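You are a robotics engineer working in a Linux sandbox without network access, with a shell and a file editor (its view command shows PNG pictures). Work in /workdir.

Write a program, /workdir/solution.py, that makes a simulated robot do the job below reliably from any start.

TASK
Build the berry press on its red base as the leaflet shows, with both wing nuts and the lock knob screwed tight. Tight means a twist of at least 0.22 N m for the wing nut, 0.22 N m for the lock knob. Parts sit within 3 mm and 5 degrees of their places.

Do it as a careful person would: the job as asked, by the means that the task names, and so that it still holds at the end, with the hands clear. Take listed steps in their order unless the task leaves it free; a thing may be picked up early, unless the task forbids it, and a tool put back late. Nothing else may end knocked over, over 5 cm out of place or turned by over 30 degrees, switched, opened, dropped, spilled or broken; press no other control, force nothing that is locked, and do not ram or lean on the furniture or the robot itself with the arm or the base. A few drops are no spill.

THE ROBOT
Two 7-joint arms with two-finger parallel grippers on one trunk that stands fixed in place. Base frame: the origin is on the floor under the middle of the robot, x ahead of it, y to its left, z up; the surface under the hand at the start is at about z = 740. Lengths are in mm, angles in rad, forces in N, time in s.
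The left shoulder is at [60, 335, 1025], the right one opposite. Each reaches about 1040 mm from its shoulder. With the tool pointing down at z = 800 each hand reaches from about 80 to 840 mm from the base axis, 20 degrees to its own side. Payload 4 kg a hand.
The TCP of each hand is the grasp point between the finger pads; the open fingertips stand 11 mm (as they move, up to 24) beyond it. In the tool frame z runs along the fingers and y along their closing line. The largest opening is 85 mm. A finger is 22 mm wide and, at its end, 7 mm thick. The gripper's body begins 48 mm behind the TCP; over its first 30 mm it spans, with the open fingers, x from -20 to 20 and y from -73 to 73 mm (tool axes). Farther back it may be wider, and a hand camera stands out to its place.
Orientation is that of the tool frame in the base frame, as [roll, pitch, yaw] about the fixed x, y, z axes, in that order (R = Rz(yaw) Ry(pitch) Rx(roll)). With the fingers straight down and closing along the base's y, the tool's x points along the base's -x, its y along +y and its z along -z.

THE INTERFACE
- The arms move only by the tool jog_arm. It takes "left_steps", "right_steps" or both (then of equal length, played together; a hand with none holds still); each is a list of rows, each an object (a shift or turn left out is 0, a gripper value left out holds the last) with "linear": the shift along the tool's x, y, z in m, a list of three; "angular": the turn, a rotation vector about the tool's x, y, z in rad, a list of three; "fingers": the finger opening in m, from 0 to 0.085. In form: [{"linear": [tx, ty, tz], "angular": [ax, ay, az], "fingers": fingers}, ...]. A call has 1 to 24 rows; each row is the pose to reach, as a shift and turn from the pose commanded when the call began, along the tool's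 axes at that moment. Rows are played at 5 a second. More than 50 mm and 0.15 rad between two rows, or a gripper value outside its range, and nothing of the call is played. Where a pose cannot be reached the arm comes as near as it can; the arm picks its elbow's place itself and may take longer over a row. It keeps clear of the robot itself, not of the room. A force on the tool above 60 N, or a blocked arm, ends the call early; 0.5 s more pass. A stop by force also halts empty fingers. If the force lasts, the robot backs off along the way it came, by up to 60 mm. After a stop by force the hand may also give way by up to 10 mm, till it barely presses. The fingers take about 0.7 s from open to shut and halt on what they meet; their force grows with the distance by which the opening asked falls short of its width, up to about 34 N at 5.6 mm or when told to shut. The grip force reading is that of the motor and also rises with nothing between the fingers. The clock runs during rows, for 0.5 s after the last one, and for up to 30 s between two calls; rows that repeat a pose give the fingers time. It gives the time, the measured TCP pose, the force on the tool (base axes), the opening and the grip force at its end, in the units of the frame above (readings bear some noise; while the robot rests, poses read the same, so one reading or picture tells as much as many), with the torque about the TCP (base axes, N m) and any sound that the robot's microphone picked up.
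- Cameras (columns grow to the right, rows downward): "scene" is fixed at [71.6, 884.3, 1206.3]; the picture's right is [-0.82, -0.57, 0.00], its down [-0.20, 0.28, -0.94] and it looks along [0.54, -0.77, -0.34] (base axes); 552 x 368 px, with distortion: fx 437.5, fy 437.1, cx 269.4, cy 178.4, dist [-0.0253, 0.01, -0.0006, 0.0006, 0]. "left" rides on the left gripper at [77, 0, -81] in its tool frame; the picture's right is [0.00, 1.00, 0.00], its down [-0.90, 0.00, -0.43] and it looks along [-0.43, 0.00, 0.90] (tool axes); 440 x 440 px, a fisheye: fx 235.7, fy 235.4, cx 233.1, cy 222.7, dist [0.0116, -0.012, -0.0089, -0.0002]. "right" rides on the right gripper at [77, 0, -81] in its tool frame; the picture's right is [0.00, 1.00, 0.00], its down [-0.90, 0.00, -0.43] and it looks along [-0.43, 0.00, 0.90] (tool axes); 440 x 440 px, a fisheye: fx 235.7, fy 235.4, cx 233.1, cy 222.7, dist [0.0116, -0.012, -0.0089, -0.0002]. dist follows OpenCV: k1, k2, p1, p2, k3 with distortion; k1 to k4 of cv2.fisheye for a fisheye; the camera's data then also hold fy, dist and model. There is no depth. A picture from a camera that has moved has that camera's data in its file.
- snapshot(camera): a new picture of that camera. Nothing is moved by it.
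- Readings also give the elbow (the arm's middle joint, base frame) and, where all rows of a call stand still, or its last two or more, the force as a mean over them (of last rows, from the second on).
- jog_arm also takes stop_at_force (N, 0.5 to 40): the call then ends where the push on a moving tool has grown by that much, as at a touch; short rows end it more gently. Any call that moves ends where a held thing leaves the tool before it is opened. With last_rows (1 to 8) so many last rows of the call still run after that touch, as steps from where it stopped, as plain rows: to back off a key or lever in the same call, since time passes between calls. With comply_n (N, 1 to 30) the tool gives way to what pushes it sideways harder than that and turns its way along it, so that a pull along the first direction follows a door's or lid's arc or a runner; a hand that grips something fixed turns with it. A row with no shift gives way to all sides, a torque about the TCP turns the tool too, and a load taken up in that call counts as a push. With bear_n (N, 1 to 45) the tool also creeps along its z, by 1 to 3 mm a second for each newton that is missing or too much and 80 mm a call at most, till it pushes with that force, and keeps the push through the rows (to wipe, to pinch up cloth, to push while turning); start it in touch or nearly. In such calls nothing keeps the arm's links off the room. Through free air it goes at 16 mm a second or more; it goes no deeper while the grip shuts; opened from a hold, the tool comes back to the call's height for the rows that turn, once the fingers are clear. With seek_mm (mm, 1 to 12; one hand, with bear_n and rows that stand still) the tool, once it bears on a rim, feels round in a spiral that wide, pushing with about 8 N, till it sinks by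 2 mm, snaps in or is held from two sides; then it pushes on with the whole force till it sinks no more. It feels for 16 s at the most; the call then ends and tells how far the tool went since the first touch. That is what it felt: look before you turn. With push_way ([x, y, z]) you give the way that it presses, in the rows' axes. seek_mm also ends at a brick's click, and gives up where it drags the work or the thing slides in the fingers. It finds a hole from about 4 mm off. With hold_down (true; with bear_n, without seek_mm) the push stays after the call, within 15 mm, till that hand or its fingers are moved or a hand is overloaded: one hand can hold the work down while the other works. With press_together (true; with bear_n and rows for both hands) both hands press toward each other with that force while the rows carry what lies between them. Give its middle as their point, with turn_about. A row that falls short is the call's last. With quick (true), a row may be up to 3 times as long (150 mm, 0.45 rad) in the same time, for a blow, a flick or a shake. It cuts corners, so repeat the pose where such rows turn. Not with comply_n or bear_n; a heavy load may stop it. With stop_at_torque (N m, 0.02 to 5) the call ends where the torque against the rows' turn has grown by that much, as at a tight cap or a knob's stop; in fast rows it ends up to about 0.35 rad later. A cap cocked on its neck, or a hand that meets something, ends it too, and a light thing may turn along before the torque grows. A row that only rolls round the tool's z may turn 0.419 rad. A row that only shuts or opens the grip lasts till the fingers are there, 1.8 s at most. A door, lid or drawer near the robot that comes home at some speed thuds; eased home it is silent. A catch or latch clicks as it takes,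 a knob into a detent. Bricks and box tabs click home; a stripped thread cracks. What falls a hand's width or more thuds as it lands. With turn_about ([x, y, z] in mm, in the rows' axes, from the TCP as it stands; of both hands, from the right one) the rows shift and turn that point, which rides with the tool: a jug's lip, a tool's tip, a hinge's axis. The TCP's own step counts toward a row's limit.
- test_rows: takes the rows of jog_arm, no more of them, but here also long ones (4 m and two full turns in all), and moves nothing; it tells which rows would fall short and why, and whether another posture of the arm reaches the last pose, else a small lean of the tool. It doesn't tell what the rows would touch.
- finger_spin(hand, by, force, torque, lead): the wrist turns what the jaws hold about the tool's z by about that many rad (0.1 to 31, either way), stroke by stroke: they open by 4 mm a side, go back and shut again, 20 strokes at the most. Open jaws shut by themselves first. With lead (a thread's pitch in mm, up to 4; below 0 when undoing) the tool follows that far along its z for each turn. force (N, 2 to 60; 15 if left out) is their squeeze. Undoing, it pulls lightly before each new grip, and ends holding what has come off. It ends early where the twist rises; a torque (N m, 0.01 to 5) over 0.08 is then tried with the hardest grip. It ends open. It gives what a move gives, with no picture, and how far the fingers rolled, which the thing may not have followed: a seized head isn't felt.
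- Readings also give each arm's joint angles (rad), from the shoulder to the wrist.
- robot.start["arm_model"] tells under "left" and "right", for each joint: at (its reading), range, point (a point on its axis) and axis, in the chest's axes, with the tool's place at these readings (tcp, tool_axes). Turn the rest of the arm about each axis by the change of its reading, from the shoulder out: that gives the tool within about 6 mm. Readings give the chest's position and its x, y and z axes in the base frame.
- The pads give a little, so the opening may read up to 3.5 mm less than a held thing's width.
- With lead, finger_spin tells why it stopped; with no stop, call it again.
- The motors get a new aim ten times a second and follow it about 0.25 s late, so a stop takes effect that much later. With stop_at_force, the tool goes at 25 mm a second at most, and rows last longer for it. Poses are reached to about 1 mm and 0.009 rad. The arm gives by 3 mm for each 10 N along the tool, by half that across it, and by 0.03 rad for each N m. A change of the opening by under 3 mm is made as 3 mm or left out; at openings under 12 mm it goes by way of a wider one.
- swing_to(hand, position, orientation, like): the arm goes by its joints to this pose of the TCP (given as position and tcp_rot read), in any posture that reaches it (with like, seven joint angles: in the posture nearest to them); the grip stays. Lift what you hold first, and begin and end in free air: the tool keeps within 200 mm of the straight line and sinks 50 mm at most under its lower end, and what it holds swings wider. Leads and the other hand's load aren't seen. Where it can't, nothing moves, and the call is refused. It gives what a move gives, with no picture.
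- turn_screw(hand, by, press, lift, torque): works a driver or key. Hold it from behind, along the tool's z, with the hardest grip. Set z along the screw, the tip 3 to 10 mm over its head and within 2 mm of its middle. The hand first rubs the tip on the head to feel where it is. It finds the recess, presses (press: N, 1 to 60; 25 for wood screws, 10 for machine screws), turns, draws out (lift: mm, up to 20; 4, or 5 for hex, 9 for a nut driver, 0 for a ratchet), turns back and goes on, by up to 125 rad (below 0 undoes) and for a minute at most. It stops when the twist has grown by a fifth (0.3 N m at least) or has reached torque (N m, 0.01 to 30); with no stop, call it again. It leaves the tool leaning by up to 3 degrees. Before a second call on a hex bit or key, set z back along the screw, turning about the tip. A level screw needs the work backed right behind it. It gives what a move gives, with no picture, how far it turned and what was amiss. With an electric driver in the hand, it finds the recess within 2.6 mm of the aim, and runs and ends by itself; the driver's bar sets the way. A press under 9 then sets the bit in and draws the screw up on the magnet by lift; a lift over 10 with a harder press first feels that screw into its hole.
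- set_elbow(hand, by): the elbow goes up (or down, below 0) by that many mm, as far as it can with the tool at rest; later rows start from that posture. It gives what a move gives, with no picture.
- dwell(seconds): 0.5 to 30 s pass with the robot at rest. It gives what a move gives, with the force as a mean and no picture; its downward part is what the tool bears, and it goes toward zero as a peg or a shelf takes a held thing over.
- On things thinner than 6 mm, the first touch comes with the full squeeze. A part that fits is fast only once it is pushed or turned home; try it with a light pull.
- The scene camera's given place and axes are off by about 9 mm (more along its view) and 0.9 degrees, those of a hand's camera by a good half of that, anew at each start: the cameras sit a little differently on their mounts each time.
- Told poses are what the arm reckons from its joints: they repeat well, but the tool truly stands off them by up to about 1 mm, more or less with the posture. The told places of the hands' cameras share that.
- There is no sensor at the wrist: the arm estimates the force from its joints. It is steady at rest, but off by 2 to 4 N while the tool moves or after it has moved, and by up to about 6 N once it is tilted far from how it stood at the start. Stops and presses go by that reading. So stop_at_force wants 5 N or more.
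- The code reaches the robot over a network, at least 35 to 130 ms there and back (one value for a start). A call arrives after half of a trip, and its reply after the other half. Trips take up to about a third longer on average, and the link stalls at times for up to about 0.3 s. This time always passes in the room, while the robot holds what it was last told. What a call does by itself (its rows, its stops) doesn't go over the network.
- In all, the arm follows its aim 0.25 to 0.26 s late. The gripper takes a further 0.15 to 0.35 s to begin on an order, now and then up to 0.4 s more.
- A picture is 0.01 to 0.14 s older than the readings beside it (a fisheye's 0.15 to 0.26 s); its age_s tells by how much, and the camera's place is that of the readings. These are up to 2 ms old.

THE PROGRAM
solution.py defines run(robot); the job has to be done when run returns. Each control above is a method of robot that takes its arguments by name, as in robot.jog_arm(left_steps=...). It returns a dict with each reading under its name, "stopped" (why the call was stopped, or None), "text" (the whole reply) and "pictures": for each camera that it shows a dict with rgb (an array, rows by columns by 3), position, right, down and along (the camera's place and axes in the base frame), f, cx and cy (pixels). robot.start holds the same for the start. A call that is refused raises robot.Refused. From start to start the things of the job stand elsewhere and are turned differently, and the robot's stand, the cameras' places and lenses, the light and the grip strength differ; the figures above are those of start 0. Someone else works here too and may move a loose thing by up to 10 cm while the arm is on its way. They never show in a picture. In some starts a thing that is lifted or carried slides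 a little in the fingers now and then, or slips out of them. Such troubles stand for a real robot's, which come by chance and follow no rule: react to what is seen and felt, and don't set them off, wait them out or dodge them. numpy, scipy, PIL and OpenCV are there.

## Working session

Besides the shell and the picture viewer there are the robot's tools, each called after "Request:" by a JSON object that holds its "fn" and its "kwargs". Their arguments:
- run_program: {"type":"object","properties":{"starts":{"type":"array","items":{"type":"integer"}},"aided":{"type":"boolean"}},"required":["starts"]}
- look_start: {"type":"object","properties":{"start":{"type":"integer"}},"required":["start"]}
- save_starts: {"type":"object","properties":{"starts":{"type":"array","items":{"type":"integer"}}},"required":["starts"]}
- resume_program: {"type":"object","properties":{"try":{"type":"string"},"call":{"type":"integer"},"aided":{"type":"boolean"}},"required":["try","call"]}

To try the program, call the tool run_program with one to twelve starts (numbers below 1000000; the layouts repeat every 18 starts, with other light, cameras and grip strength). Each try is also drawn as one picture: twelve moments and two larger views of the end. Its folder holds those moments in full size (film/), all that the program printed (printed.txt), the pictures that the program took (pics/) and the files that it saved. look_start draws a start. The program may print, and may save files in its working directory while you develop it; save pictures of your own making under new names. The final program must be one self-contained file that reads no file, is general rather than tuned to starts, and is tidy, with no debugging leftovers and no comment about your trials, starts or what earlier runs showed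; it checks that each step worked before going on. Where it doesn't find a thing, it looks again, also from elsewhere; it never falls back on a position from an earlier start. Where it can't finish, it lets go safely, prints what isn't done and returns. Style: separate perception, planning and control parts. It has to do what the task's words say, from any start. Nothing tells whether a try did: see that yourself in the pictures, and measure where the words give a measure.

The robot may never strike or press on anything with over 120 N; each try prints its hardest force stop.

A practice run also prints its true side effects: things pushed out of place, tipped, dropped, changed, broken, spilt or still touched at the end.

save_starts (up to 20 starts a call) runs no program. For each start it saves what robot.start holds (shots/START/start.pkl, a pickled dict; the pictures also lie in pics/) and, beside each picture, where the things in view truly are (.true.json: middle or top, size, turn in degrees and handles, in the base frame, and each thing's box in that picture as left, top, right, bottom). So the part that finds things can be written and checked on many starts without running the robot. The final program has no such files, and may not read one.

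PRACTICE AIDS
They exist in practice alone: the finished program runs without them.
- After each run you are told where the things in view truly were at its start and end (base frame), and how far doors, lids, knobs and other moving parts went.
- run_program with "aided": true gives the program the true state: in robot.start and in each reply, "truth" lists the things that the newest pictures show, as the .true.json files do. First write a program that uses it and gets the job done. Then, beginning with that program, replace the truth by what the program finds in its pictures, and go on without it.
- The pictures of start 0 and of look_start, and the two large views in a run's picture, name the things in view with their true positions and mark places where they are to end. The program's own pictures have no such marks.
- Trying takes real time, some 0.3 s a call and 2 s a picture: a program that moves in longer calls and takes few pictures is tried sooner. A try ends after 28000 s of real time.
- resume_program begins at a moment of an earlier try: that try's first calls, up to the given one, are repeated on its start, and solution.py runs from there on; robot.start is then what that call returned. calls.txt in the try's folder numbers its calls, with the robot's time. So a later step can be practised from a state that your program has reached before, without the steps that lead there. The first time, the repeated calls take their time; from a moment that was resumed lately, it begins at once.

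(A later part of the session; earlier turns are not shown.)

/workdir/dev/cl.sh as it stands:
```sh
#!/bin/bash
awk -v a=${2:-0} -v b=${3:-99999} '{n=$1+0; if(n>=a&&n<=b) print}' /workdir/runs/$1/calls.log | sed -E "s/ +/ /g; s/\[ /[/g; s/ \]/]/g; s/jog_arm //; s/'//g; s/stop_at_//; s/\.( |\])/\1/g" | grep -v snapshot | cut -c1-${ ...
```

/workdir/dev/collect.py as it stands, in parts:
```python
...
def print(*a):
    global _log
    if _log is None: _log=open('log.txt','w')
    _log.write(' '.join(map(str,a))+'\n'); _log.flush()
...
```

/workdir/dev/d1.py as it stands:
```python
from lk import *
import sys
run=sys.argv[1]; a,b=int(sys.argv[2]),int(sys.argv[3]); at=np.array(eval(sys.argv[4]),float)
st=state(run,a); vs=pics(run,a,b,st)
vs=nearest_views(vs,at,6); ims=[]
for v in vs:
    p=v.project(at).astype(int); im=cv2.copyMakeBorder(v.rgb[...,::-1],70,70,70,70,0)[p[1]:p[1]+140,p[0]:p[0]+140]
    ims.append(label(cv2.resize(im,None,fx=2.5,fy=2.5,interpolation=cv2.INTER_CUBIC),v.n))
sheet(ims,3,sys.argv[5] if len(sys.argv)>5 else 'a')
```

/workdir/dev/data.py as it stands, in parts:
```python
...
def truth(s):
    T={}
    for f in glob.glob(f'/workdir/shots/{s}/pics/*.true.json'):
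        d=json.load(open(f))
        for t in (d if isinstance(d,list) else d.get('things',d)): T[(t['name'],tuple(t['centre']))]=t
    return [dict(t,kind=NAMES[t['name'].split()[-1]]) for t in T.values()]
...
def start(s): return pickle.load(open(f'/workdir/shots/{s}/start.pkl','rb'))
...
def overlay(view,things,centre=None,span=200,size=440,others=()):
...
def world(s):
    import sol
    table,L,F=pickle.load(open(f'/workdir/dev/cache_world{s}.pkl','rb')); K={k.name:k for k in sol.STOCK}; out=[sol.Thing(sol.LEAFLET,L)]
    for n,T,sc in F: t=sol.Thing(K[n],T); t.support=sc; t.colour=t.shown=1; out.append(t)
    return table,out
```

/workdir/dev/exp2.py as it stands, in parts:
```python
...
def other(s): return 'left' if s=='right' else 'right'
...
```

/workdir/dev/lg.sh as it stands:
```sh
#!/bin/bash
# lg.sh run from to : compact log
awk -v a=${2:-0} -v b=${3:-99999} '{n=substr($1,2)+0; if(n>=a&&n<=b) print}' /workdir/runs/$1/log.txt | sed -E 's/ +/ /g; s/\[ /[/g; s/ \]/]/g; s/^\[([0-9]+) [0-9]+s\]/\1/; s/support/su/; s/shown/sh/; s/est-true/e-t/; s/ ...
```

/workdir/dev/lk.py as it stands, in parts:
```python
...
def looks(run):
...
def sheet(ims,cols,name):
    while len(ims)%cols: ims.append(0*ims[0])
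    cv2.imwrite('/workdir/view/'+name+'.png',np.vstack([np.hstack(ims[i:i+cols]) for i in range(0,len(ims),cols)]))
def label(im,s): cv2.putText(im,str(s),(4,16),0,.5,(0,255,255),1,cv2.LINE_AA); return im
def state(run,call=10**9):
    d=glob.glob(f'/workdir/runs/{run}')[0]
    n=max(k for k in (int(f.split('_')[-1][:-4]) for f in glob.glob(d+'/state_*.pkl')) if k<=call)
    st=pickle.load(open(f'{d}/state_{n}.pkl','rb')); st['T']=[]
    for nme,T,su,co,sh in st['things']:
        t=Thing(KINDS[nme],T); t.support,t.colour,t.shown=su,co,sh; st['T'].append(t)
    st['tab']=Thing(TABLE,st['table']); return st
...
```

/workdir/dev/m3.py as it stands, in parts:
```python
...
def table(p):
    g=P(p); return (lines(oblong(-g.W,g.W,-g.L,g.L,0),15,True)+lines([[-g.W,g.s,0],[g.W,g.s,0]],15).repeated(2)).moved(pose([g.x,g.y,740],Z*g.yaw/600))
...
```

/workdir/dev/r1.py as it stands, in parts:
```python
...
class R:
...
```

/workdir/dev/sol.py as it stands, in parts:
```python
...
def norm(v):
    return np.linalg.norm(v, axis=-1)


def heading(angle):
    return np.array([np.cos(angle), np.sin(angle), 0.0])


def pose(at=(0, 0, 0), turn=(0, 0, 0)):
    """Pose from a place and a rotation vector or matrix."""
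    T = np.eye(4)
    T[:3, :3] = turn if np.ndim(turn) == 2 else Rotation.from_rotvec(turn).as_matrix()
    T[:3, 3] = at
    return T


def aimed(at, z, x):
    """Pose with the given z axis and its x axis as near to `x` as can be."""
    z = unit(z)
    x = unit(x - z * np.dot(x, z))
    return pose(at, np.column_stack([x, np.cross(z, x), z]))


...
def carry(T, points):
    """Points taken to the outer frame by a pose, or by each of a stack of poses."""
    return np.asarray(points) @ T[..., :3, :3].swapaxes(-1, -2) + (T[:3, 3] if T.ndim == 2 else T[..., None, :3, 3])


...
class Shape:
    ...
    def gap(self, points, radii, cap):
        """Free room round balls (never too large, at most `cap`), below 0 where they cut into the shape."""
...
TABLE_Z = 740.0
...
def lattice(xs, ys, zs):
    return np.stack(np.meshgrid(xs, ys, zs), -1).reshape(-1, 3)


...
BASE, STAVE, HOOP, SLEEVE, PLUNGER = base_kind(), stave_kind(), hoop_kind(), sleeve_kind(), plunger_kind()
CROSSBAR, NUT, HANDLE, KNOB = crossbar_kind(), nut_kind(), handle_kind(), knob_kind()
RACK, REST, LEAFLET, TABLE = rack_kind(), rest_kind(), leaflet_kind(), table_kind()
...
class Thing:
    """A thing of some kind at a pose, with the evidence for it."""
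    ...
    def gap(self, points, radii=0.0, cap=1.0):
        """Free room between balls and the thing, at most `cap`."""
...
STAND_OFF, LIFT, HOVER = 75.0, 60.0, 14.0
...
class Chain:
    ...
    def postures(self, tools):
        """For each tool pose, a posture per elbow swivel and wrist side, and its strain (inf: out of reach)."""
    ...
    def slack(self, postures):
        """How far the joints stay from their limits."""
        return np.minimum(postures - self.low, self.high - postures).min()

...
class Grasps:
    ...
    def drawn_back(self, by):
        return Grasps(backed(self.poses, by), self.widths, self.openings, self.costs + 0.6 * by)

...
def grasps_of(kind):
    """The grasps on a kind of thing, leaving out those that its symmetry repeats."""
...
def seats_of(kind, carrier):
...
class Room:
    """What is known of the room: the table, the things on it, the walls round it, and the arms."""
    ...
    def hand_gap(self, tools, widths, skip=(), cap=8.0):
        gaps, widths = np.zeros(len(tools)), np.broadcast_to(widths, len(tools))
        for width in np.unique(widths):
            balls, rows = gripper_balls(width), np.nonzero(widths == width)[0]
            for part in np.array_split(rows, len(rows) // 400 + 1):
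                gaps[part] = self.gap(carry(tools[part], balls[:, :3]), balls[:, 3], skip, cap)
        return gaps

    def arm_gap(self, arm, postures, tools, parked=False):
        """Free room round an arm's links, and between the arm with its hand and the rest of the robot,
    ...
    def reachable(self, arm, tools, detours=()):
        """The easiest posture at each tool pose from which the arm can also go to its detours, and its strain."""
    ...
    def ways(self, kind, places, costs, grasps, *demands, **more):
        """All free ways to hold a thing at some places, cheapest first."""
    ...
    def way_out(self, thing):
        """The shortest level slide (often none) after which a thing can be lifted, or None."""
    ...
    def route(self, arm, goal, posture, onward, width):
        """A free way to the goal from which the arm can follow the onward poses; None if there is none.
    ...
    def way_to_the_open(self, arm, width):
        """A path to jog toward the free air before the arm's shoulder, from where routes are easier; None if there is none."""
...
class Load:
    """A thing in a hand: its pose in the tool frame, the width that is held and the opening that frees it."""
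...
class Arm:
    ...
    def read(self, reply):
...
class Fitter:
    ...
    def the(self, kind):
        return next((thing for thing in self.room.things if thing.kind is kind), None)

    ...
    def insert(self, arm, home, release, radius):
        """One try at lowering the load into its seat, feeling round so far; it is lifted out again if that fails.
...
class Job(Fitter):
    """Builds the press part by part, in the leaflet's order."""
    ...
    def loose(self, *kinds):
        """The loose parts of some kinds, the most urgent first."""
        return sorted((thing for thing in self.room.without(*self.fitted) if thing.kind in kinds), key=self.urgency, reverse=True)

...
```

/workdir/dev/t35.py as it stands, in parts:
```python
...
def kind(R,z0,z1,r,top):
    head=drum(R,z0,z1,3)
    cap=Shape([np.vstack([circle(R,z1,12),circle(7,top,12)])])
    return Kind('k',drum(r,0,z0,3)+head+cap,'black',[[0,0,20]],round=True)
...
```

```bash
cd /workdir; cat > dev/r2.py <<'E'
from r1 import *
rs=np.random.RandomState(int(sys.argv[1])); n=f=0; used=0; tmax=0
od=Room.detours
def dt(s,*a):
    global used; used+=1; yield from od(s,*a)
Room.detours=dt
for lay in [0,2,5,7,10,16,11,9]:
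    J=Job(R(start(lay))); r=J.room; r.table,r.things=world(lay); base=J.the(BASE)
    r.things+=[Thing(k,T) for k in (STAVE,HOOP,CROSSBAR) for T in seats_of(k,base)]
    for trial in range(14):
        arm=J.arms[rs.randint(2)]; other=J.arms[1-J.arms.index(arm)]; other.pose,other.posture=r.homes[other]
        ends=[]
        while len(ends)<2:
            p=carry(r.table.pose,[rs.uniform(-330,150),rs.uniform(-560,560),rs.uniform(90,300)]); t=rs.uniform(0,1.4)
            T=aimed(p,heading(rs.uniform(0,7))*np.sin(t)-Z*np.cos(t),heading(rs.uniform(0,7)))
            q,s=r.reachable(arm,T[None])
            if np.isfinite(s[0]) and r.hand_gap(T[None],40,cap=30)[0]>12 and r.gap(carry(T,lattice([-60,60],[-18,18],[20]))[None],0.,cap=30)[0]>10: ends.append((T,q[0]))
        (T,q),(G,g)=ends
        if rs.rand()<.3:
            q2=q.copy(); q2[0]-=np.pi*np.sign(q[0]); q2[1]*=-1; q2[2]-=np.pi*np.sign(q[2])
            if arm.chain.slack(q2)>.05: q=q2
        arm.pose,arm.posture,arm.width=T,q,36; arm.load=Load(STAVE,pose([0,0,20],Y*np.pi/2),36,48) if rs.rand()<.5 else None
        t0=time.process_time(); u=used; route=r.route(arm,G,g,[],36); tmax=max(tmax,time.process_time()-t0); n+=1
        if route is None: f+=1; print('FAIL',lay,arm.side,q,g,T[:3,3],G[:3,3],bool(arm.load),'open',r.way_to_the_open(arm,36) is not None)
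print(n,'routes',used,'detours',f,'failed',tmax)
E
python3 dev/r2.py 1 & python3 dev/r2.py 2; wait
```

```text
Traceback (most recent call last):
  File "/workdir/dev/r2.py", line 14, in <module>
    p=carry(r.table.pose,[rs.uniform(-330,150),rs.uniform(-560,560),rs.uniform(90,300)]); t=rs.uniform(0,1.4)
            ^^^^^^^^^^^^
AttributeError: 'numpy.ndarray' object has no attribute 'pose'
Traceback (most recent call last):
  File "/workdir/dev/r2.py", line 14, in <module>
    p=carry(r.table.pose,[rs.uniform(-330,150),rs.uniform(-560,560),rs.uniform(90,300)]); t=rs.uniform(0,1.4)
            ^^^^^^^^^^^^
AttributeError: 'numpy.ndarray' object has no attribute 'pose'
```

```bash
cd /workdir; sed -i 's/r.table,r.things=world(lay)/r.table.pose,r.things=world(lay)/' dev/r2.py; python3 dev/r2.py 1 & python3 dev/r2.py 2; wait
```

```text
FAIL 0 left [ 2.98 -0.78  0.    1.2   0.24  0.3   1.54] [-0.43  0.51  0.    1.65 -0.08  0.98 -1.61] [864.73 486.8  994.21] [492.47 512.04 907.91] False open True
FAIL 2 left [-2.24 -1.46  0.    0.58  0.46 -0.25 -2.03] [ 0.17  0.98  0.    0.94  0.92  1.49 -0.74] [ 649.11 -469.31  853.77] [695.28 476.9  965.11] True open True
FAIL 2 left [-2.33 -1.12  0.    1.42 -0.01 -0.77 -1.4 ] [ 0.59  0.66  0.    1.4  -0.16  1.32 -1.36] [ 654.31 -288.43  889.27] [419.06  36.65 913.54] False open True
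FAIL 5 left [-2.93 -1.    0.    1.09  0.95  0.55 -1.56] [-0.03  1.01 -0.    1.35 -0.69  1.66  1.57] [879.68 290.51 884.54] [454.31 152.74 877.15] True open True
FAIL 5 right [-2.84 -0.9  -0.    2.01  0.02 -1.04 -1.83] [0.5  0.56 0.   1.72 0.41 0.79 2.76] [ 726.85 -124.86  891.91] [ 538.81 -174.59  882.4 ] False open True
FAIL 16 right [-2.52 -1.01 -0.    0.74 -0.43  1.04 -0.45] [ 1.25  1.24 -0.    0.6  -1.61 -1.03 -0.22] [625.43 207.39 923.51] [ 576.83  392.18 1021.79] False open True
FAIL 16 right [-2.67 -0.83 -0.    1.3   1.01 -0.18  0.24] [ 0.95  1.15 -0.    0.95 -1.44 -0.67 -1.01] [ 797.34   91.04 1008.  ] [722.47 268.28 930.67] True open True
FAIL 16 right [-1.82 -0.83 -0.    1.54 -1.01 -0.8   2.3 ] [ 0.69  0.62 -0.    1.25 -0.18  0.65 -2.08] [ 430.27  361.61 1015.91] [ 600.79  153.48 1032.2 ] False open True
112 routes 13 detours 8 failed 11.50273894
FAIL 2 left [-2.04 -0.7   0.    1.73  1.46  1.21  2.46] [ 0.83  1.11 -0.    0.39 -0.52  0.9   2.49] [ 551.93   -3.49 1002.87] [ 580.42 -406.35 1037.51] True open True
FAIL 2 left [-1.72 -1.05  0.    1.25  1.47  1.1  -2.62] [ 1.03  0.73 -0.    1.85  1.    1.09  0.68] [ 433.64 -300.77  907.47] [462.88 114.95 871.8 ] True open True
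FAIL 7 right [-2.07 -1.07 -0.    0.84  0.47  1.3  -2.18] [ 1.36  0.96 -0.    1.02  1.21  0.88  0.66] [490.41 176.95 843.39] [442.27 379.39 981.49] True open True
FAIL 10 left [-2.51 -0.82  0.    1.54 -0.58 -0.68  1.99] [ 0.65  0.97 -0.    0.69 -0.25  1.28 -2.42] [ 779.84  -60.6  1031.55] [ 592.97 -159.01  944.07] False open True
FAIL 16 right [-2.63 -1.13 -0.    0.92 -1.42  0.16 -0.99] [ 0.65  0.9   0.    0.96  0.07  0.96 -1.68] [844.15 161.85 913.93] [652.36  94.12 903.66] False open True
FAIL 9 right [-2.64 -0.9  -0.    2.18 -1.56 -1.13 -1.89] [-0.65  0.21 -0.    2.38 -1.35  0.76 -2.06] [ 509.5  -407.45  841.04] [ 449.35 -368.98  954.4 ] True open True
112 routes 12 detours 6 failed 13.612462359000002
```

```bash
cd /workdir; python3 - <<'E'
s=open('dev/r2.py').read()
s=s.replace("        if rs.rand()<.3:\n","        o,so=arm.chain.postures(T[None]); k=rs.choice(np.nonzero(np.isfinite(so[0]))[0])\n        if r.arm_gap(arm,o[0,k][None],T[None])[0]>10: q=o[0,k]\n        if rs.rand()<.4 and abs(q[2])>.1:\n")
open('dev/r2.py','w').write(s)
E
python3 dev/r2.py 1 & python3 dev/r2.py 2; wait
```

```text
112 routes 6 detours 0 failed 3.289236293000002
112 routes 6 detours 0 failed 3.403861294000002
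```

```bash
cd /workdir; f(){ dev/lg.sh $1 $2 $3 | grep -v "missing\|SEARCH NEAR" | cut -c1-140 | head -$4; echo; }; f 016_start2008 822 1000 14; f 016_start2006 685 935 34; f 016_start2011 500 700 22
```

```text
822 DROP handle at [576.6 -655.1 940.3]
825 MISHAP halted on the way (dropped)
836 FETCH handle at [608.1 -683.6 751.5] right tilt 0 w 18.5 cost 9.0 direct False slide [0 0 0]
840 confirm moved 0.4 turn 0.3 e-t [0.4 0.5 0.5] tilt 90/90 yaw 74/-106
850 in hand su 0.63 sh 0.83 moved [0.2 0.6 -0.3] turn [-0.2 0.1 0.4] e-t [-0.2 0.3 -0.5] tilt 90/90 yaw 74/-106
850 SET DOWN
854 in hand su 0.55 sh 0.83 moved [0.1 0.2 -0.2] turn [-0 0 -0.1] e-t [-0.5 -0.2 0.2] tilt 90/90 yaw 0/-180
856 release at [258.2 -830.9 751.8] tool tilt 0 F [0.4 -0.8 -1.6]
862 confirm moved 0.7 turn 0.1 e-t [-0.3 0.1 0.5] tilt 90/90 yaw 0/-180
862 FETCH handle at [258.7 -830.9 751.5] right tilt 44 w 7.6 cost 6.6 direct True slide [0 0 0]
870 confirm moved 0.5 turn 0.1 e-t [-0.5 0.4 0.5] tilt 90/90 yaw 0/-180
875 MISHAP the grasp of the handle failed
886 FETCH handle at [258.3 -833.6 751.5] right tilt 44 w 7.6 cost 6.5 direct True slide [0 0 0]
890 confirm moved 1.1 turn 0.4 e-t [-0.3 1.3 0.5] tilt 90/90 yaw 175/175

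685 DROP wing nut at [580.9 -147.4 1024.9]
688 MISHAP halted on the way (dropped)
702 FETCH wing nut at [690.2 -276.8 749.3] right tilt 0 w 42.0 cost 4.5 direct True slide [0 0 0]
706 confirm moved 0.9 turn 0.7 e-t [89.5 16.8 0.3] tilt 90/90 yaw 109/146
717 in hand su 0.72 sh 0.99 moved [0.6 0.3 0] turn [0.1 -0.1 1.2] e-t [90.6 17.2 64.2] tilt 90/90 yaw -72/146
721 in hand su 0.65 sh 0.99 moved [-0 0 0.1] turn [0 -0 0.1] e-t [93.5 321.8 236.3] tilt 0/90 yaw -90/94
721 press su 0.63 sh 0.16 moved [0.2 0.3 -0.3] no truth
726 in hand su 0.63 sh 0.42 moved [-3 0.4 2.4] turn [4.2 -0.4 0.4] e-t [96.1 322.7 214.4] tilt 1/90 yaw -86/94
726 release at [677.1 175.7 963.4] tool tilt 90 F [4.7 -3.1 0.8]
732 on seat su 0.61 sh 1.00 views 1 misfit 1.19 moved [3.9 0.6 -2.7] e-t [97.5 323.5 214.3] tilt 3/90 yaw 39/94
738 on seat su 0.60 sh 1.00 views 3 misfit 0.32 moved [1 -0.4 -0.7] e-t [94.6 322.6 216.3] tilt 1/90 yaw 39/94
738 STATE wing nut cpu 234
738 SEARCH EVERYWHERE wing nut
781 SHOVE wing nut at [534.6 48.8 749.3] left tilt 1 slide [-14.5 35.1 0] to [523.2 76.5 749.3]
786 confirm moved 0.5 turn 0.1 e-t [-45.9 195.9 0.3] tilt 90/90 yaw -125/94
802 SHOVE wing nut at [526.3 74.1 749.3] left tilt 1 slide [-10.7 25.9 0] to [518.6 92.6 749.3]
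806 confirm moved 0.6 turn 0.0 e-t [-54.1 221.1 0.3] tilt 90/90 yaw -157/94
822 FETCH wing nut at [525.1 92.8 749.3] left tilt 0 w 42.0 cost 1.2 direct True slide [0 0 0]
827 confirm moved 0.7 turn 1.0 e-t [-55.2 239.5 0.3] tilt 90/90 yaw 179/94
838 in hand su 0.63 sh 0.99 moved [0.5 0.5 0.2] turn [0.2 -0.2 0.3] e-t [-54.2 240.1 64.5] tilt 90/90 yaw -2/94
846 in hand su 0.67 sh 0.99 moved [-0.2 0.2 0.1] turn [0.1 -0 -0.1] e-t [93.7 110.7 234.9] tilt 0/90 yaw -113/94
846 press su 0.65 sh 0.23 moved [-0.1 0.1 -0.2] no truth
851 in hand su 0.52 sh 0.40 moved [-0.2 0.2 0.1] turn [0 -0 0] e-t [92.3 109.7 217.1] tilt 0/90 yaw -112/94
851 release at [673.3 -37.3 966.1] tool tilt 90 F [-6.2 -4.6 1]
857 on seat su 0.66 sh 1.00 views 1 misfit 1.08 moved [2 -1 -2.1] e-t [95.6 110 214.9] tilt 4/90 yaw -163/94
863 on seat su 0.66 sh 1.00 views 3 misfit 0.74 moved [0.4 -1 -1.5] e-t [94.1 110 215.5] tilt 3/90 yaw -162/94
863 STATE wing nut cpu 258
863 FETCH handle at [513.7 17.4 749.3] left tilt 24 w 23.0 cost -1.1 direct True slide [0 0 0]
867 confirm moved 1.1 turn 0.0 e-t [0.4 -0.5 0.2] tilt 0/0 yaw 108/-73
875 MISHAP the handle did not come up
890 FETCH handle at [525.4 22.4 749.3] left tilt 24 w 23.0 cost -1.6 direct True slide [0 0 0]
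894 confirm moved 0.7 turn 0.0 e-t [12 5 0.2] tilt 0/0 yaw 103/-73
904 in hand su 0.62 sh 0.92 moved [0.8 0.7 -1.2] turn [0.4 0.5 -0.1] e-t [12.7 5.8 63.8] tilt 1/0 yaw 102/-73
908 in hand su 0.61 sh 0.91 moved [-0.1 -0 0.2] turn [0 0 0] e-t [160.8 52.4 287.3] tilt 0/0 yaw 90/-73

503 on seat su 0.74 sh 1.00 views 1 misfit 0.07 moved [-0.2 -0.1 -0.2] e-t [-0.2 -0.5 -0.2] tilt 0/0 yaw -45/-45
503 STATE wing nut cpu 77
503 FETCH handle at [766.2 -137.7 749.3] right tilt 24 w 23.0 cost -1.1 direct True slide [0 0 0]
507 confirm moved 1.7 turn 0.1 e-t [0.6 -0.6 0.3] tilt 0/0 yaw 83/83
515 MISHAP the handle did not come up
527 FETCH handle at [792.8 -144.3 749.3] right tilt 24 w 23.0 cost -0.3 direct True slide [0 0 0]
531 confirm moved 0.7 turn 0.0 e-t [0.2 0.1 0.3] tilt 0/0 yaw 61/61
541 in hand su 0.70 sh 0.81 moved [0 0.3 0.1] turn [0.2 0.1 0.3] e-t [-0.2 0 0.1] tilt 1/0 yaw -119/61
551 in hand su 0.70 sh 0.86 moved [-0.6 1 1.2] turn [-3.1 2 -2] e-t [0.9 -0.6 -1] tilt 4/0 yaw -90/90
551 press su 0.82 sh 0.36 moved [1.2 0.1 0] e-t [1 -0.3 0.5] tilt 0/0 yaw -90/90
557 in hand su 0.65 sh 0.85 moved [-0 0.1 0.1] turn [-0 -0.1 -0.1] e-t [1.4 -0.3 -1.6] tilt 0/4 yaw -90/90
557 release at [626.4 -30.3 994.4] tool tilt 22 F [2.8 -1.3 1.4]
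563 on seat su 0.85 sh 1.00 views 1 misfit 0.22 moved [-0.1 0.2 0.3] e-t [0.9 -0.1 0.5] tilt 0/0 yaw -91/89
563 STATE handle cpu 81
563 FETCH lock knob at [686.6 352.9 753.8] left tilt 24 w 29 cost 1.2 direct True slide [0 0 0]
568 confirm moved 0.5 turn 0.0 no truth
578 in hand su 0.62 sh 0.88 moved [-0.5 0.7 0.8] turn [0.2 0 -0.1] no truth
579 DROP lock knob at [685.7 351 987.1]
582 MISHAP halted on the way (dropped)
592 SEARCH EVERYWHERE lock knob
```

```bash
cd /workdir; dev/cl.sh 016_start2006 868 876 190; dev/cl.sh 016_start2011 508 516 190; dev/cl.sh 016_start2008 871 876 190;  dev/lg.sh 016_start2008 875 1340 | grep -v "missing\|SEARCH NEAR\|confirm" | cut -c1-110 | head -24; dev/lg.sh 016_start2011 592 830 | grep -v "SEARCH NEAR" | cut -c1-140 | head -14
```

```text
868 1647.8 l 1 p[505.7 42.7 809.8] F[-2.4 -2.4 2.3] M[0.55, -0.68, 0.12] w37.4/0.1 q7 0.26 
869 1649.8 {force: 12} l 1 p[511.2 27.7 774.8] F[-1 0.3 4.3] M[0.37, -0.23, 0.0] w37.4/0.0 q7 0.208 
870 1650.8 {force: 12} l 2 p[511.4 25.2 770.3] F[-2.7 -2.1 3.4] M[0.66, -0.58, 0.17] w37.4/0.1 q7 0.199 
871 1652.4 l 2 p[511.4 25.4 770.1] F[-2.7 -2.3 3.3] M[0.74, -0.58, 0.22] w22.7/31.2 q7 0.199 
872 1653.4 l 2 p[511.4 25.4 770.1] F[-2.7 -2.3 3.3] M[0.74, -0.59, 0.23] w22.7/30.4 q7 0.199 
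873 1654.7 {force: 25} l 4 p[511.3 25.5 785.5] F[-1.7 -1.5 -0.8] M[0.45, -0.54, 0.07] w22.7/30.8 q7 0.208 
874 1655.8 l 2 p[511.7 25.1 832.7] F[-1.9 -1.1 1.5] M[0.4, -0.36, 0.07] w0.0/24.8 q7 0.237 stopped in row 2 (left hand): the held thing left the tool; the commanded pose is now the measured 
875 1657.3 dwell {seconds: 1} 
876 1658.9 dwell {seconds: 1} 
508 851.6 r 1 p[764.3 -165.7 810.4] F[2.4 -1.6 -0.4] M[0.18, 0.32, 0.33] w37.1/0.1 q7 1.325 
509 853.7 {force: 12} r 1 p[766.5 -149.6 775.1] F[2 -0.2 1.4] M[-0.02, 0.2, 0.37] w37.1/0.1 q7 1.323 
510 854.7 {force: 12} r 2 p[767.1 -147.8 770.2] F[1.7 0.8 1.9] M[-0.22, 0.19, 0.36] w37.1/0.1 q7 1.335 
511 856.0 r 2 p[766.9 -147.6 769.8] F[1.7 0.9 1.6] M[-0.23, 0.21, 0.35] w22.9/28.5 q7 1.335 
512 857.0 r 2 p[766.9 -147.6 769.8] F[1.6 0.7 1.5] M[-0.2, 0.19, 0.34] w22.9/28.8 q7 1.335 
513 858.4 {force: 25} r 4 p[766.5 -147.5 785.2] F[2.5 -0.5 -0.4] M[-0.08, 0.43, 0.11] w22.9/28.9 q7 1.328 
514 859.4 r 2 p[766.8 -148 832.4] F[2.3 -2 -0.1] M[0.18, 0.31, 0.16] w0.0/21.0 q7 1.306 stopped in row 2 (right hand): the held thing left the tool; the commanded pose is now the measured on
515 861.0 dwell {seconds: 1} 
516 862.6 dwell {seconds: 1} 
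871 1409.8 r 1 p[285.6 -781.9 801.8] F[1.9 -1.1 -1] M[0.09, 0.2, -0.14] w15.5/0.0 q7 1.682 
872 1411.9 {force: 12} r 1 p[285.6 -808.7 774.2] F[1.3 -0.4 -1.5] M[-0.06, 0.07, 0.1] w15.5/0.0 q7 1.621 
873 1413.0 {force: 12} r 3 p[285.8 -812.5 769.9] F[2.4 0.1 -0.2] M[0.05, 0.11, -0.01] w15.5/0.0 q7 1.628 
874 1414.4 r 2 p[286.1 -812.3 770.7] F[2.9 0.2 1.5] M[0.04, 0.2, -0.01] w0.0/19.1 q7 1.637 
875 1415.7 r 2 p[285.4 -812.4 769.8] F[3.2 -1 -0.1] M[0.05, 0.23, -0.18] w15.9/0.0 q7 1.635 
876 1417.0 {force: 20} r 3 p[285.2 -798.7 784.8] F[2.5 -0.9 -0.5] M[0.04, 0.23, -0.14] w15.9/0.1 q7 1.644 
875 MISHAP the grasp of the handle failed
886 FETCH handle at [258.3 -833.6 751.5] right tilt 44 w 7.6 cost 6.5 direct True slide [0 0 0]
895 MISHAP the grasp of the handle failed
906 FETCH handle at [257.6 -836.3 751.5] right tilt 44 w 7.6 cost 6.7 direct True slide [0 0 0]
916 MISHAP the grasp of the handle failed
927 FETCH handle at [258 -837.2 751.5] right tilt 44 w 7.6 cost 6.8 direct True slide [0 0 0]
936 MISHAP the grasp of the handle failed
947 FETCH handle at [258.4 -841.2 751.5] right tilt 0 w 18.5 cost 9.0 direct False slide [0 0 0]
962 in hand su 0.56 sh 0.83 moved [-0.4 0.6 -0.6] turn [-0.1 0.4 -0] e-t [0.4 0.3 0.6] tilt 90/90 yaw 2/-178
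962 SET DOWN
966 in hand su 0.62 sh 0.83 moved [0 0.2 0.2] turn [-0 -0 0] e-t [-1.1 0.5 0.1] tilt 90/89 yaw -60/120
968 release at [258 -831 751.6] tool tilt 1 F [1.5 -1.1 0.9]
974 FETCH handle at [258.2 -831.3 751.5] right tilt 44 w 7.6 cost 6.2 direct True slide [0 0 0]
983 MISHAP the grasp of the handle failed
994 FETCH handle at [255.6 -832.2 751.5] right tilt 44 w 7.6 cost 6.3 direct True slide [0 0 0]
1003 MISHAP the grasp of the handle failed
1014 FETCH handle at [254.1 -832.2 751.5] right tilt 44 w 7.6 cost 6.2 direct True slide [0 0 0]
1023 MISHAP the grasp of the handle failed
1034 FETCH handle at [251.5 -834 751.5] right tilt 44 w 7.6 cost 6.2 direct True slide [0 0 0]
1043 MISHAP the grasp of the handle failed
1054 FETCH handle at [249.8 -834.5 751.5] right tilt 0 w 18.5 cost 9.0 direct False slide [0 0 0]
1068 in hand su 0.62 sh 0.85 moved [-0.3 0.9 -0.3] turn [-0.1 0.2 0.1] e-t [-0.6 -0 -0.1] tilt 90/90 yaw 119/1
1068 SET DOWN
1072 in hand su 0.61 sh 0.85 moved [0 0 -0.1] turn [0 -0 0] e-t [-0.9 0.7 0.2] tilt 90/90 yaw 120/120
592 missing {'plunger': 1, 'lock knob': 1}
592 SEARCH EVERYWHERE lock knob
623 missing {'plunger': 1}
634 missing {'plunger': 1}
643 missing {'plunger': 1}
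652 missing {'plunger': 1}
661 missing {'plunger': 1}
670 missing {'plunger': 1}
679 missing {'plunger': 1}
688 missing {'plunger': 1}
697 missing {'plunger': 1}
706 missing {'plunger': 1}
715 missing {'plunger': 1}
724 missing {'plunger': 1}
```

```bash
cd /workdir; grep "SEARCH NEAR" runs/016_start2011/log.txt | tail -2; f(){ dev/lg.sh $1 $2 $3 | grep -v "missing\|SEARCH NEAR" | cut -c1-140 | grep -B2 "MISHAP\|STUCK" | grep -v '^--' | head -$4; echo; }; f 016_start2003 0 2000 30; f 016_start2008 620 822 12;  f 016_start2010 0 3000 40
```

```text
[805 1371s] SEARCH NEAR [492.2 406.1 753.8]
[814 1387s] SEARCH NEAR [492.2 406.1 753.8]
124 in hand su 0.60 sh 0.88 moved [2.8 0.3 12.5] turn [1.5 2 1.5] e-t [0.1 -0.7 4.3] tilt 2/0 yaw 96/-84
125 DROP crossbar at [448.4 -275.2 974.8]
128 MISHAP halted on the way (dropped)
182 in hand su 0.76 sh 0.98 moved [0.2 0.5 -1.6] turn [-0.1 -0.4 0.9] e-t [-0.5 0 1.2] tilt 91/90 yaw -165/15
183 DROP wing nut at [804.8 -392.8 815.5]
186 MISHAP halted on the way (dropped)
251 FETCH wing nut at [793.1 -420.8 749.3] right tilt 16 w 42.0 cost 14.3 direct False slide [0 0 0]
255 confirm moved 1.0 turn 0.5 e-t [0.1 0.1 0.3] tilt 90/90 yaw 18/18
262 MISHAP the grasp of the wing nut failed
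337 in hand su 0.67 sh 0.80 moved [-0.3 0.4 -1.1] turn [-0.4 0.1 0.4] e-t [-0.4 -0.5 0.6] tilt 1/0 yaw 72/-108
338 DROP handle at [632.2 -205.3 1069.3]
341 MISHAP halted on the way (dropped)
398 in hand su 0.64 sh 0.87 moved [-1.2 0.5 2.1] turn [-0 0 0] no truth
399 DROP lock knob at [789.2 378.7 897.3]
402 MISHAP halted on the way (dropped)
472 SEARCH EVERYWHERE lock knob
532 SEARCH EVERYWHERE lock knob
593 STUCK a lock knob is nowhere to be seen

625 STATE wing nut cpu 144
625 SHOVE wing nut at [410.7 -1093.7 749.3] right tilt 34 slide [-49 118.3 0] to [364.8 -982.8 749.3]
629 MISHAP the wing nut is not where it was
665 FETCH wing nut at [399.1 -989.4 749.3] right tilt 8 w 42.0 cost 6.0 direct True slide [0 0 0]
669 confirm moved 0.4 turn 0.5 e-t [-0.2 0.3 0.3] tilt 90/90 yaw -137/44
676 MISHAP the grasp of the wing nut failed
688 FETCH wing nut at [404.3 -1009.1 749.3] right tilt 16 w 42.0 cost 7.4 direct True slide [0 0 0]
692 confirm moved 0.1 turn 0.3 e-t [0.3 -0.2 0.3] tilt 90/90 yaw -110/71
699 MISHAP the grasp of the wing nut failed

172 in hand su 0.69 sh 0.62 moved [-1.1 0.6 2.5] turn [-0.5 -0.6 -0.1] e-t [-0.1 -1.4 -1.4] tilt 84/95 yaw -50/-179
173 DROP stave at [797.8 337.2 866.6]
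176 MISHAP halted on the way (dropped)
410 in hand su 0.76 sh 0.94 moved [-0.1 0.5 1.6] turn [0 -0.2 -0.6] e-t [-0.6 -1.4 -0] tilt 90/90 yaw 44/-135
411 DROP stave at [881 378 1029.6]
414 MISHAP halted on the way (dropped)
573 SEARCH EVERYWHERE stave
678 SEARCH EVERYWHERE stave
919 STUCK a stave could not be fitted
```

```bash
cd /workdir; dev/lg.sh 016_start2010 414 919 | cut -c1-120 | uniq -f1 | grep -v "in hand\|press su\|confirm\|release" | head -50; python3 dev/d1.py 016_start2011 700 720 "[492,406,754]" a; python3 dev/d1.py 016_start2010 414 430 "[866,273,792]" b;  python3 dev/d1.py 016_start2010 573 919 "[688,173,750]" c;  python3 -c "
import cv2,numpy as np
cv2.imwrite('/workdir/view/a.png',np.vstack([cv2.imread('/workdir/view/%s.png'%n)[:350] for n in 'abc']))"
```

```text
414 MISHAP halted on the way (dropped)
415 SEARCH NEAR [890.8 353.4 1031.2]
427 missing {'stave': 2}
427 SHOVE stave at [848.5 501.3 746] left tilt 34 slide [-128 0 0] to [776.3 515.3 746]
439 SEARCH NEAR [776.3 515.3 746]
448 missing {'stave': 2}
448 FETCH stave at [801.1 478.7 746] left tilt 38 w 36 cost 3.2 direct True slide [0 0 0]
483 on seat su 0.85 sh 0.59 views 1 misfit 0.07 moved [-0.3 -0 0.1] e-t [0.2 0.1 0.6] tilt 0/0 yaw 178/-2
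483 STATE stave cpu 81
483 SEARCH EVERYWHERE stave
514 missing {'stave': 1}
514 SEARCH NEAR [704.9 142.9 849]
524 missing {'stave': 2}
524 SEARCH NEAR [704.7 388.5 755.8]
535 missing {'stave': 2}
535 SEARCH NEAR [499.7 373.2 751.5]
544 missing {'stave': 2}
544 SEARCH NEAR [523.8 -295.7 789.5]
555 missing {'stave': 2}
555 SEARCH NEAR [495.8 87.6 802.5]
564 missing {'stave': 2}
564 SEARCH NEAR [764.7 -68.8 804]
573 missing {'stave': 2}
573 SEARCH EVERYWHERE stave
606 missing {'stave': 1}
606 SEARCH NEAR [704.9 142.9 849]
616 missing {'stave': 2}
616 SEARCH NEAR [704.7 388.5 755.8]
627 missing {'stave': 2}
627 SEARCH NEAR [500 373.3 751.5]
639 missing {'stave': 1}
639 SEARCH NEAR [523.7 -295.6 789.5]
650 missing {'stave': 1}
650 SEARCH NEAR [495.5 87.7 802.5]
659 missing {'stave': 1}
659 SEARCH NEAR [764.4 -68.8 804]
668 missing {'stave': 1}
668 SEARCH NEAR [638.3 388.1 769.7]
678 missing {'stave': 2}
678 SEARCH EVERYWHERE stave
709 missing {}
709 SEARCH NEAR [588.5 63.4 756.5]
719 missing {}
719 SEARCH NEAR [687.5 173.1 746]
728 missing {}
728 SEARCH NEAR [686.9 172.5 746]
738 missing {}
738 SEARCH NEAR [689 172.9 746]
747 missing {}
747 SEARCH NEAR [688.7 172.7 746]
```

View /workdir/view/a.png

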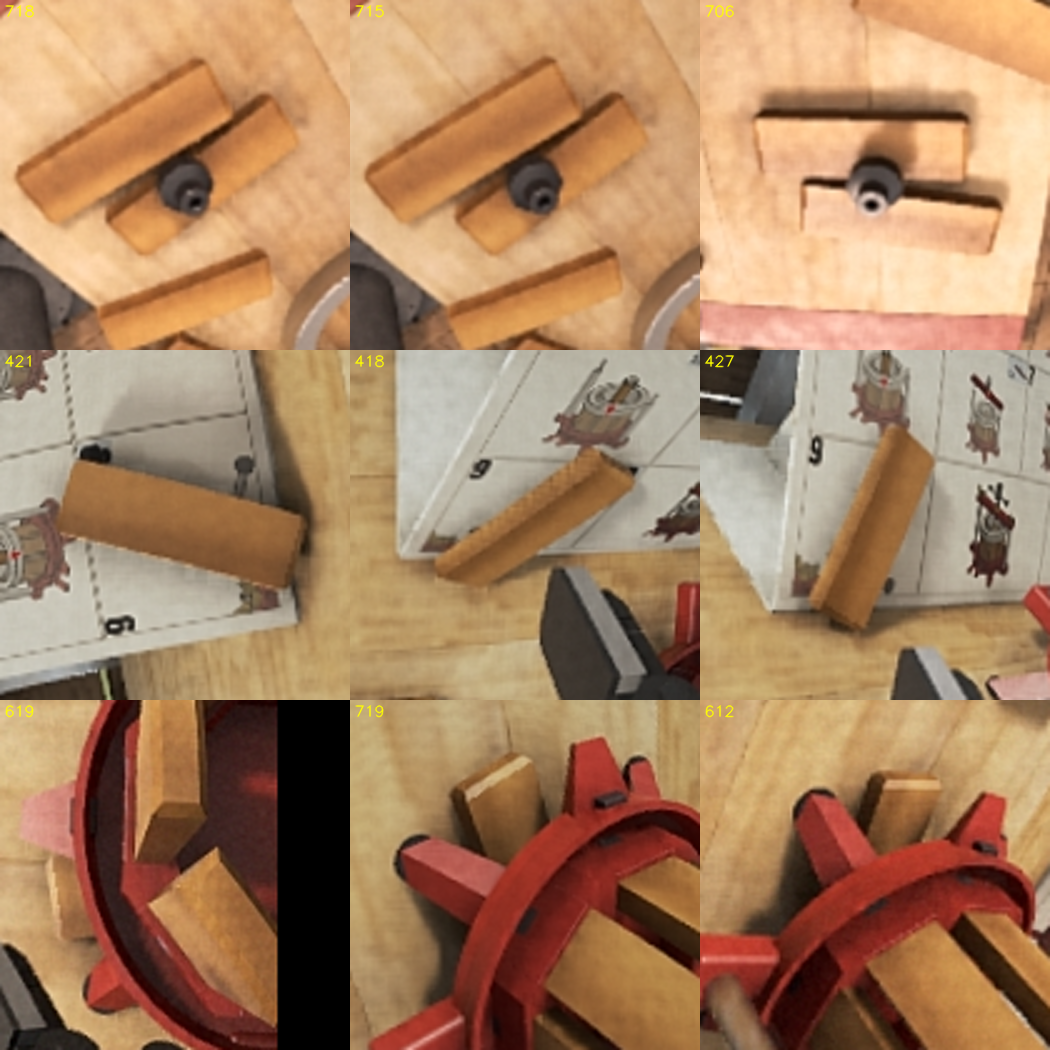

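```bash
cd /workdir; python3 - <<'E'
import sys; sys.path.insert(0,'dev')
from lk import *
for t in truth(12):
    if t['kind'] in('stave','base'): print(t['kind'],t['centre'],t['tilt'],round(t['yaw']))
E
dev/lg.sh 016_start2010 0 412 | grep -v "in hand\|press su\|confirm\|release\|on seat\|STATE" | cut -c1-130 | head -50
```

```text
base [705.0, 143.0, 849.0] 0 178
stave [526.0, 615.0, 746.0] 90 11
stave [491.0, 237.0, 746.0] 90 77
stave [638.0, 535.0, 746.0] 90 -21
stave [672.0, 496.0, 752.0] 88 -82
stave [849.0, 502.0, 746.0] 90 113
stave [712.0, 212.0, 746.0] 90 24
stave [780.0, 483.0, 751.0] 90 -136
stave [819.0, 377.0, 751.0] 95 180
46 missing {}
46 HEMMED stave [711.4 211.2 746]
46 SHOVE stave at [711.4 211.2 746] left tilt 34 slide [118.3 49 0] to [785.9 256.9 746]
57 SEARCH NEAR [785.9 256.9 746]
66 missing {}
66 HEMMED stave [732.8 210.2 746]
66 SHOVE stave at [732.8 210.2 746] left tilt 20 slide [-118.3 49 0] to [677.5 224.5 746]
78 SEARCH NEAR [677.5 224.5 746]
88 missing {}
88 HEMMED stave [671.5 214.6 746]
88 SHOVE stave at [671.5 214.6 746] left tilt 1 slide [10.7 -25.9 0] to [679.1 196.1 746]
99 SEARCH NEAR [679.1 196.1 746]
112 missing {}
112 HEMMED stave [676.1 196.9 746]
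112 SHOVE stave at [676.1 196.9 746] left tilt 1 slide [10.7 -25.9 0] to [683.8 178.4 746]
128 SEARCH NEAR [683.8 178.4 746]
137 missing {}
137 HEMMED stave [684.9 179.7 746]
137 SHOVE stave at [684.9 179.7 746] left tilt 49 slide [10.7 -25.9 0] to [692.5 161.2 746]
148 SEARCH NEAR [692.5 161.2 746]
158 missing {'stave': 1}
158 FETCH stave at [819 376 752.1] left tilt 25 w 36 cost 1.7 direct True slide [0 0 0]
173 DROP stave at [797.8 337.2 866.6]
176 MISHAP halted on the way (dropped)
177 SEARCH NEAR [790.9 322.3 870.1]
187 missing {'stave': 1}
187 FETCH stave at [792.2 322.7 766.7] left tilt 30 w 36 cost -0.5 direct True slide [0 0 0]
221 FETCH stave at [490.3 235.8 746] left tilt 20 w 36 cost 2.6 direct True slide [0 0 0]
257 FETCH stave at [525.2 613.3 746] left tilt 30 w 36 cost 2.2 direct True slide [0 0 0]
292 FETCH stave at [671.9 494.7 752] left tilt 10 w 36 cost 4.7 direct False slide [0 0 0]
306 SET DOWN
323 FETCH stave at [493 619.3 797.5] left tilt 10 w 12 cost -0.1 direct True slide [0 0 0]
362 FETCH stave at [637.6 533.4 746] left tilt 38 w 36 cost 2.9 direct True slide [0 0 0]
396 FETCH stave at [779.8 481.8 750.6] left tilt 41 w 36 cost 5.1 direct True slide [0 0 0]
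411 DROP stave at [881 378 1029.6]
```

```bash
cd /workdir; cat > dev/d3.py <<'E'
from lk import *
import sys
run=sys.argv[1]; calls=[int(a) for a in sys.argv[3:]]; at=np.array(eval(sys.argv[2]),float); ims=[]
for L in looks(run):
    if L['call'] in calls:
        near=[t for t in L['things'] if norm((t.middle-at)[:2])<110 and t.kind is not LEAFLET]
        ims.append(label(overlay(L['view'],near,at,230,350),L['call']))
sheet(ims,3,'a')
E
python3 - <<'E'
import sys; sys.path.insert(0,'dev')
from lk import *
print([L['call'] for L in looks('016_start2010')][:8])
E
dev/lg.sh 016_start2010 46 160 | grep confirm; dev/cl.sh 016_start2010 50 58 170;  dev/cl.sh 016_start2010 71 79 170
```

```text
[50, 71, 92, 121, 141, 162, 172, 191]
50 confirm moved 1.9 turn 0.4 e-t [1.1 -0.1 -0] tilt 90/90 yaw -130/24
71 confirm moved 0.7 turn 0.7 e-t [0.4 -1.4 -0] tilt 90/90 yaw -118/-124
92 confirm moved 1.8 turn 0.1 e-t [-0.7 -0.1 -0] tilt 90/90 yaw 3/-178
121 confirm moved 2.3 turn 0.8 e-t [-0.9 -1.2 0] tilt 90/90 yaw -72/-107
141 confirm moved 1.5 turn 0.3 e-t [0 0 -0] tilt 90/90 yaw -24/-14
50 99.0 dwell {seconds: 0.5} 
51 100.0 l 1 p[663.5 267 805.6] F[-4.4 -0.9 -1.1] M[-0.02, -0.65, 0.28] w0.0/31.5 q7 -1.005 
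52 102.2 {force: 12} l 1 p[674.4 247.5 774] F[-3.3 -0.2 -0.4] M[0.07, -0.44, 0.11] w0.0/31.4 q7 -0.99 
53 103.2 {force: 12} l 2 p[675.6 245.1 768.3] F[-3.1 0.7 -0.6] M[-0.15, -0.39, 0.18] w0.0/31.4 q7 -0.96 
54 109.1 {force: 14} l 13 p[793.4 295 768.5] F[-3.7 -0.9 -1.3] M[-0.13, -0.48, 0.15] w0.0/31.2 q7 -1.306 
55 110.1 l 2 p[788.8 292.8 774.5] F[-2.8 -0.9 -1.9] M[0.11, -0.32, 0.23] w0.0/31.4 q7 -1.297 
56 112.3 {force: 20} l 3 p[783 301.5 790.7] F[-3.7 -0.4 -1.8] M[-0.12, -0.48, 0.31] w0.0/31.3 q7 -1.293 
57 113.5 l 2 p[769.9 324 828.3] F[-1.5 -0.4 -2] M[-0.01, -0.18, 0.1] w0.0/31.5 q7 -1.286 
58 115.1 l 4 p[659 343.1 892] F[-4 -0.8 -0.7] M[0.01, -0.83, 0.09] w84.8/0.0 q7 -1.377 
71 139.2 dwell {seconds: 0.5} 
72 140.8 l 1 p[789.3 245.2 812] F[-3.6 0 -1.6] M[-0.09, -0.53, -0.08] w0.0/28.5 q7 -1.705 
73 143.0 {force: 12} l 1 p[794.4 233.5 774.3] F[-3.3 -0.7 -1.5] M[-0.02, -0.42, -0.05] w0.0/28.0 q7 -1.707 
74 144.0 {force: 12} l 2 p[797.1 233.3 769.7] F[-3.3 0 -0.6] M[-0.12, -0.52, 0.13] w0.0/28.4 q7 -1.716 
75 149.7 {force: 14} l 13 p[677.8 281.3 768.5] F[-1.9 -1.2 1.1] M[0.31, -0.26, -0.14] w0.0/28.3 q7 -1.299 
76 150.7 l 2 p[683.5 279.6 775.7] F[-3.1 -1.3 -1.7] M[0.04, -0.54, -0.01] w0.0/28.0 q7 -1.325 
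77 152.1 {force: 20} l 3 p[680.7 285.6 794.3] F[-2.3 0.9 -1.6] M[-0.22, -0.18, -0.1] w0.0/28.1 q7 -1.335 
78 153.1 l 2 p[672.2 298.6 835.8] F[-4.6 -0.6 -3.5] M[0.16, -0.65, -0.07] w0.0/28.3 q7 -1.36 
79 155.3 l 4 p[649.7 375.3 892.3] F[-2.8 -1.9 -0.4] M[0.35, -0.35, 0.15] w85.1/0.0 q7 -0.862 
```

```bash
cd /workdir; python3 dev/d3.py 016_start2010 "[705,200,746]" 50 71 92 121 141
```

```text
(no output)
```

View /workdir/view/a.png

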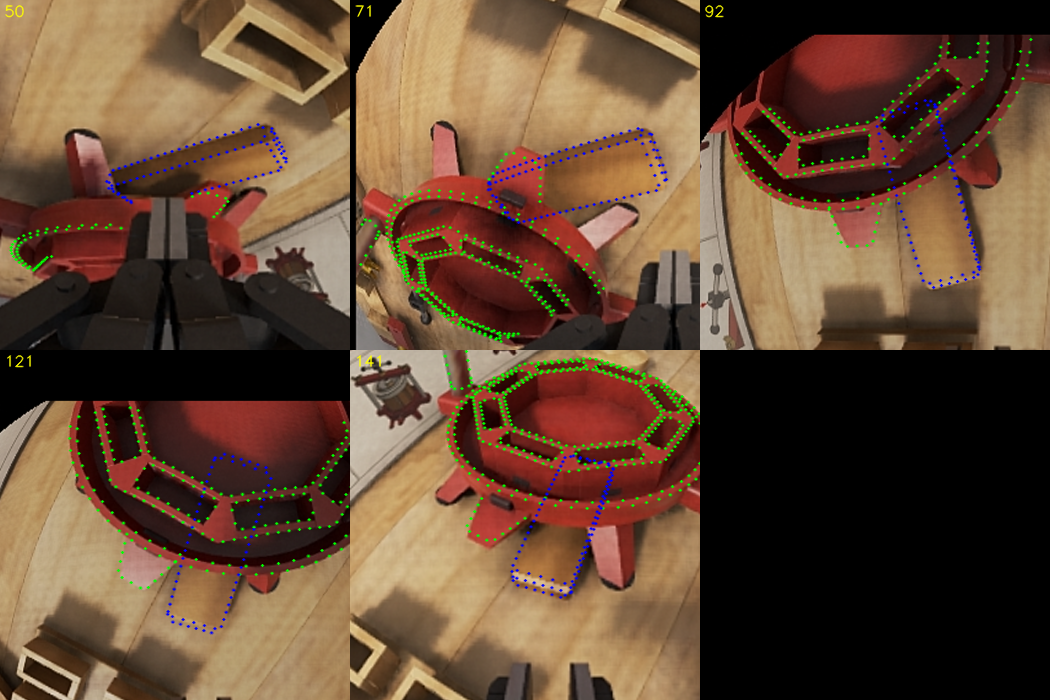

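```bash
cd /workdir; cat > dev/r3.py <<'E'
from r1 import *
def job(run,call):
    st=state(run,call); J=Job(R(st['start'])); J.room.table.pose=st['table']
    J.room.things=[L for L in looks(run) if L['call']<=call][-1]['things']
    F=[st['T'][k] for k in st['fitted']]; J.fitted.extend(t for t in J.room.things if any(f.kind is t.kind and norm(f.middle-t.middle)<8 for f in F))
    return J
def plan_view(J,at,extra=(),span=230,size=500):
    im=np.full((size,size,3),255,np.uint8); k=size/2/span
    def px(P): return np.int32(np.c_[size/2-(P[:,1]-at[1])*k,size/2-(P[:,0]-at[0])*k])
    for t in J.room.things:
        for s in t.kind.shape.solids:
            P=carry(t.pose,s); low=P[:,2].min()<TABLE_Z+20
            cv2.polylines(im,[cv2.convexHull(px(P))],True,(0,0,0) if low else (150,150,255),1)
    for P,c in extra: cv2.polylines(im,[cv2.convexHull(px(P))],True,c,1)
    return im
if __name__=='__main__':
    ims=[]
    for call in (50,71,92,121):
        J=job('016_start2010',call); r=J.room; t=min(J.loose(STAVE),key=lambda t:norm(t.middle-[705,200,746]))
        slide=r.way_out(t); print(call,t.middle,slide)
        for sh in (0,2):
            w=r.ways(STAVE,t.pose[None],[0],grasps_of(STAVE).drawn_back(sh),LIFT,r.arms,[t],np.zeros(3) if slide is None else slide); print('  picks',len(w))
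        ims.append(plan_view(J,[705,220]))
    sheet(ims,2,'a')
E
python3 dev/r3.py
```

```text
50 [711.39 211.22 746.  ] [67.18 67.18  0.  ]
  picks 0
  picks 0
71 [732.83 210.19 746.  ] None
  picks 6
  picks 6
92 [671.47 214.62 746.  ] None
  picks 94
  picks 100
121 [676.14 196.89 746.  ] None
  picks 50
  picks 54
```

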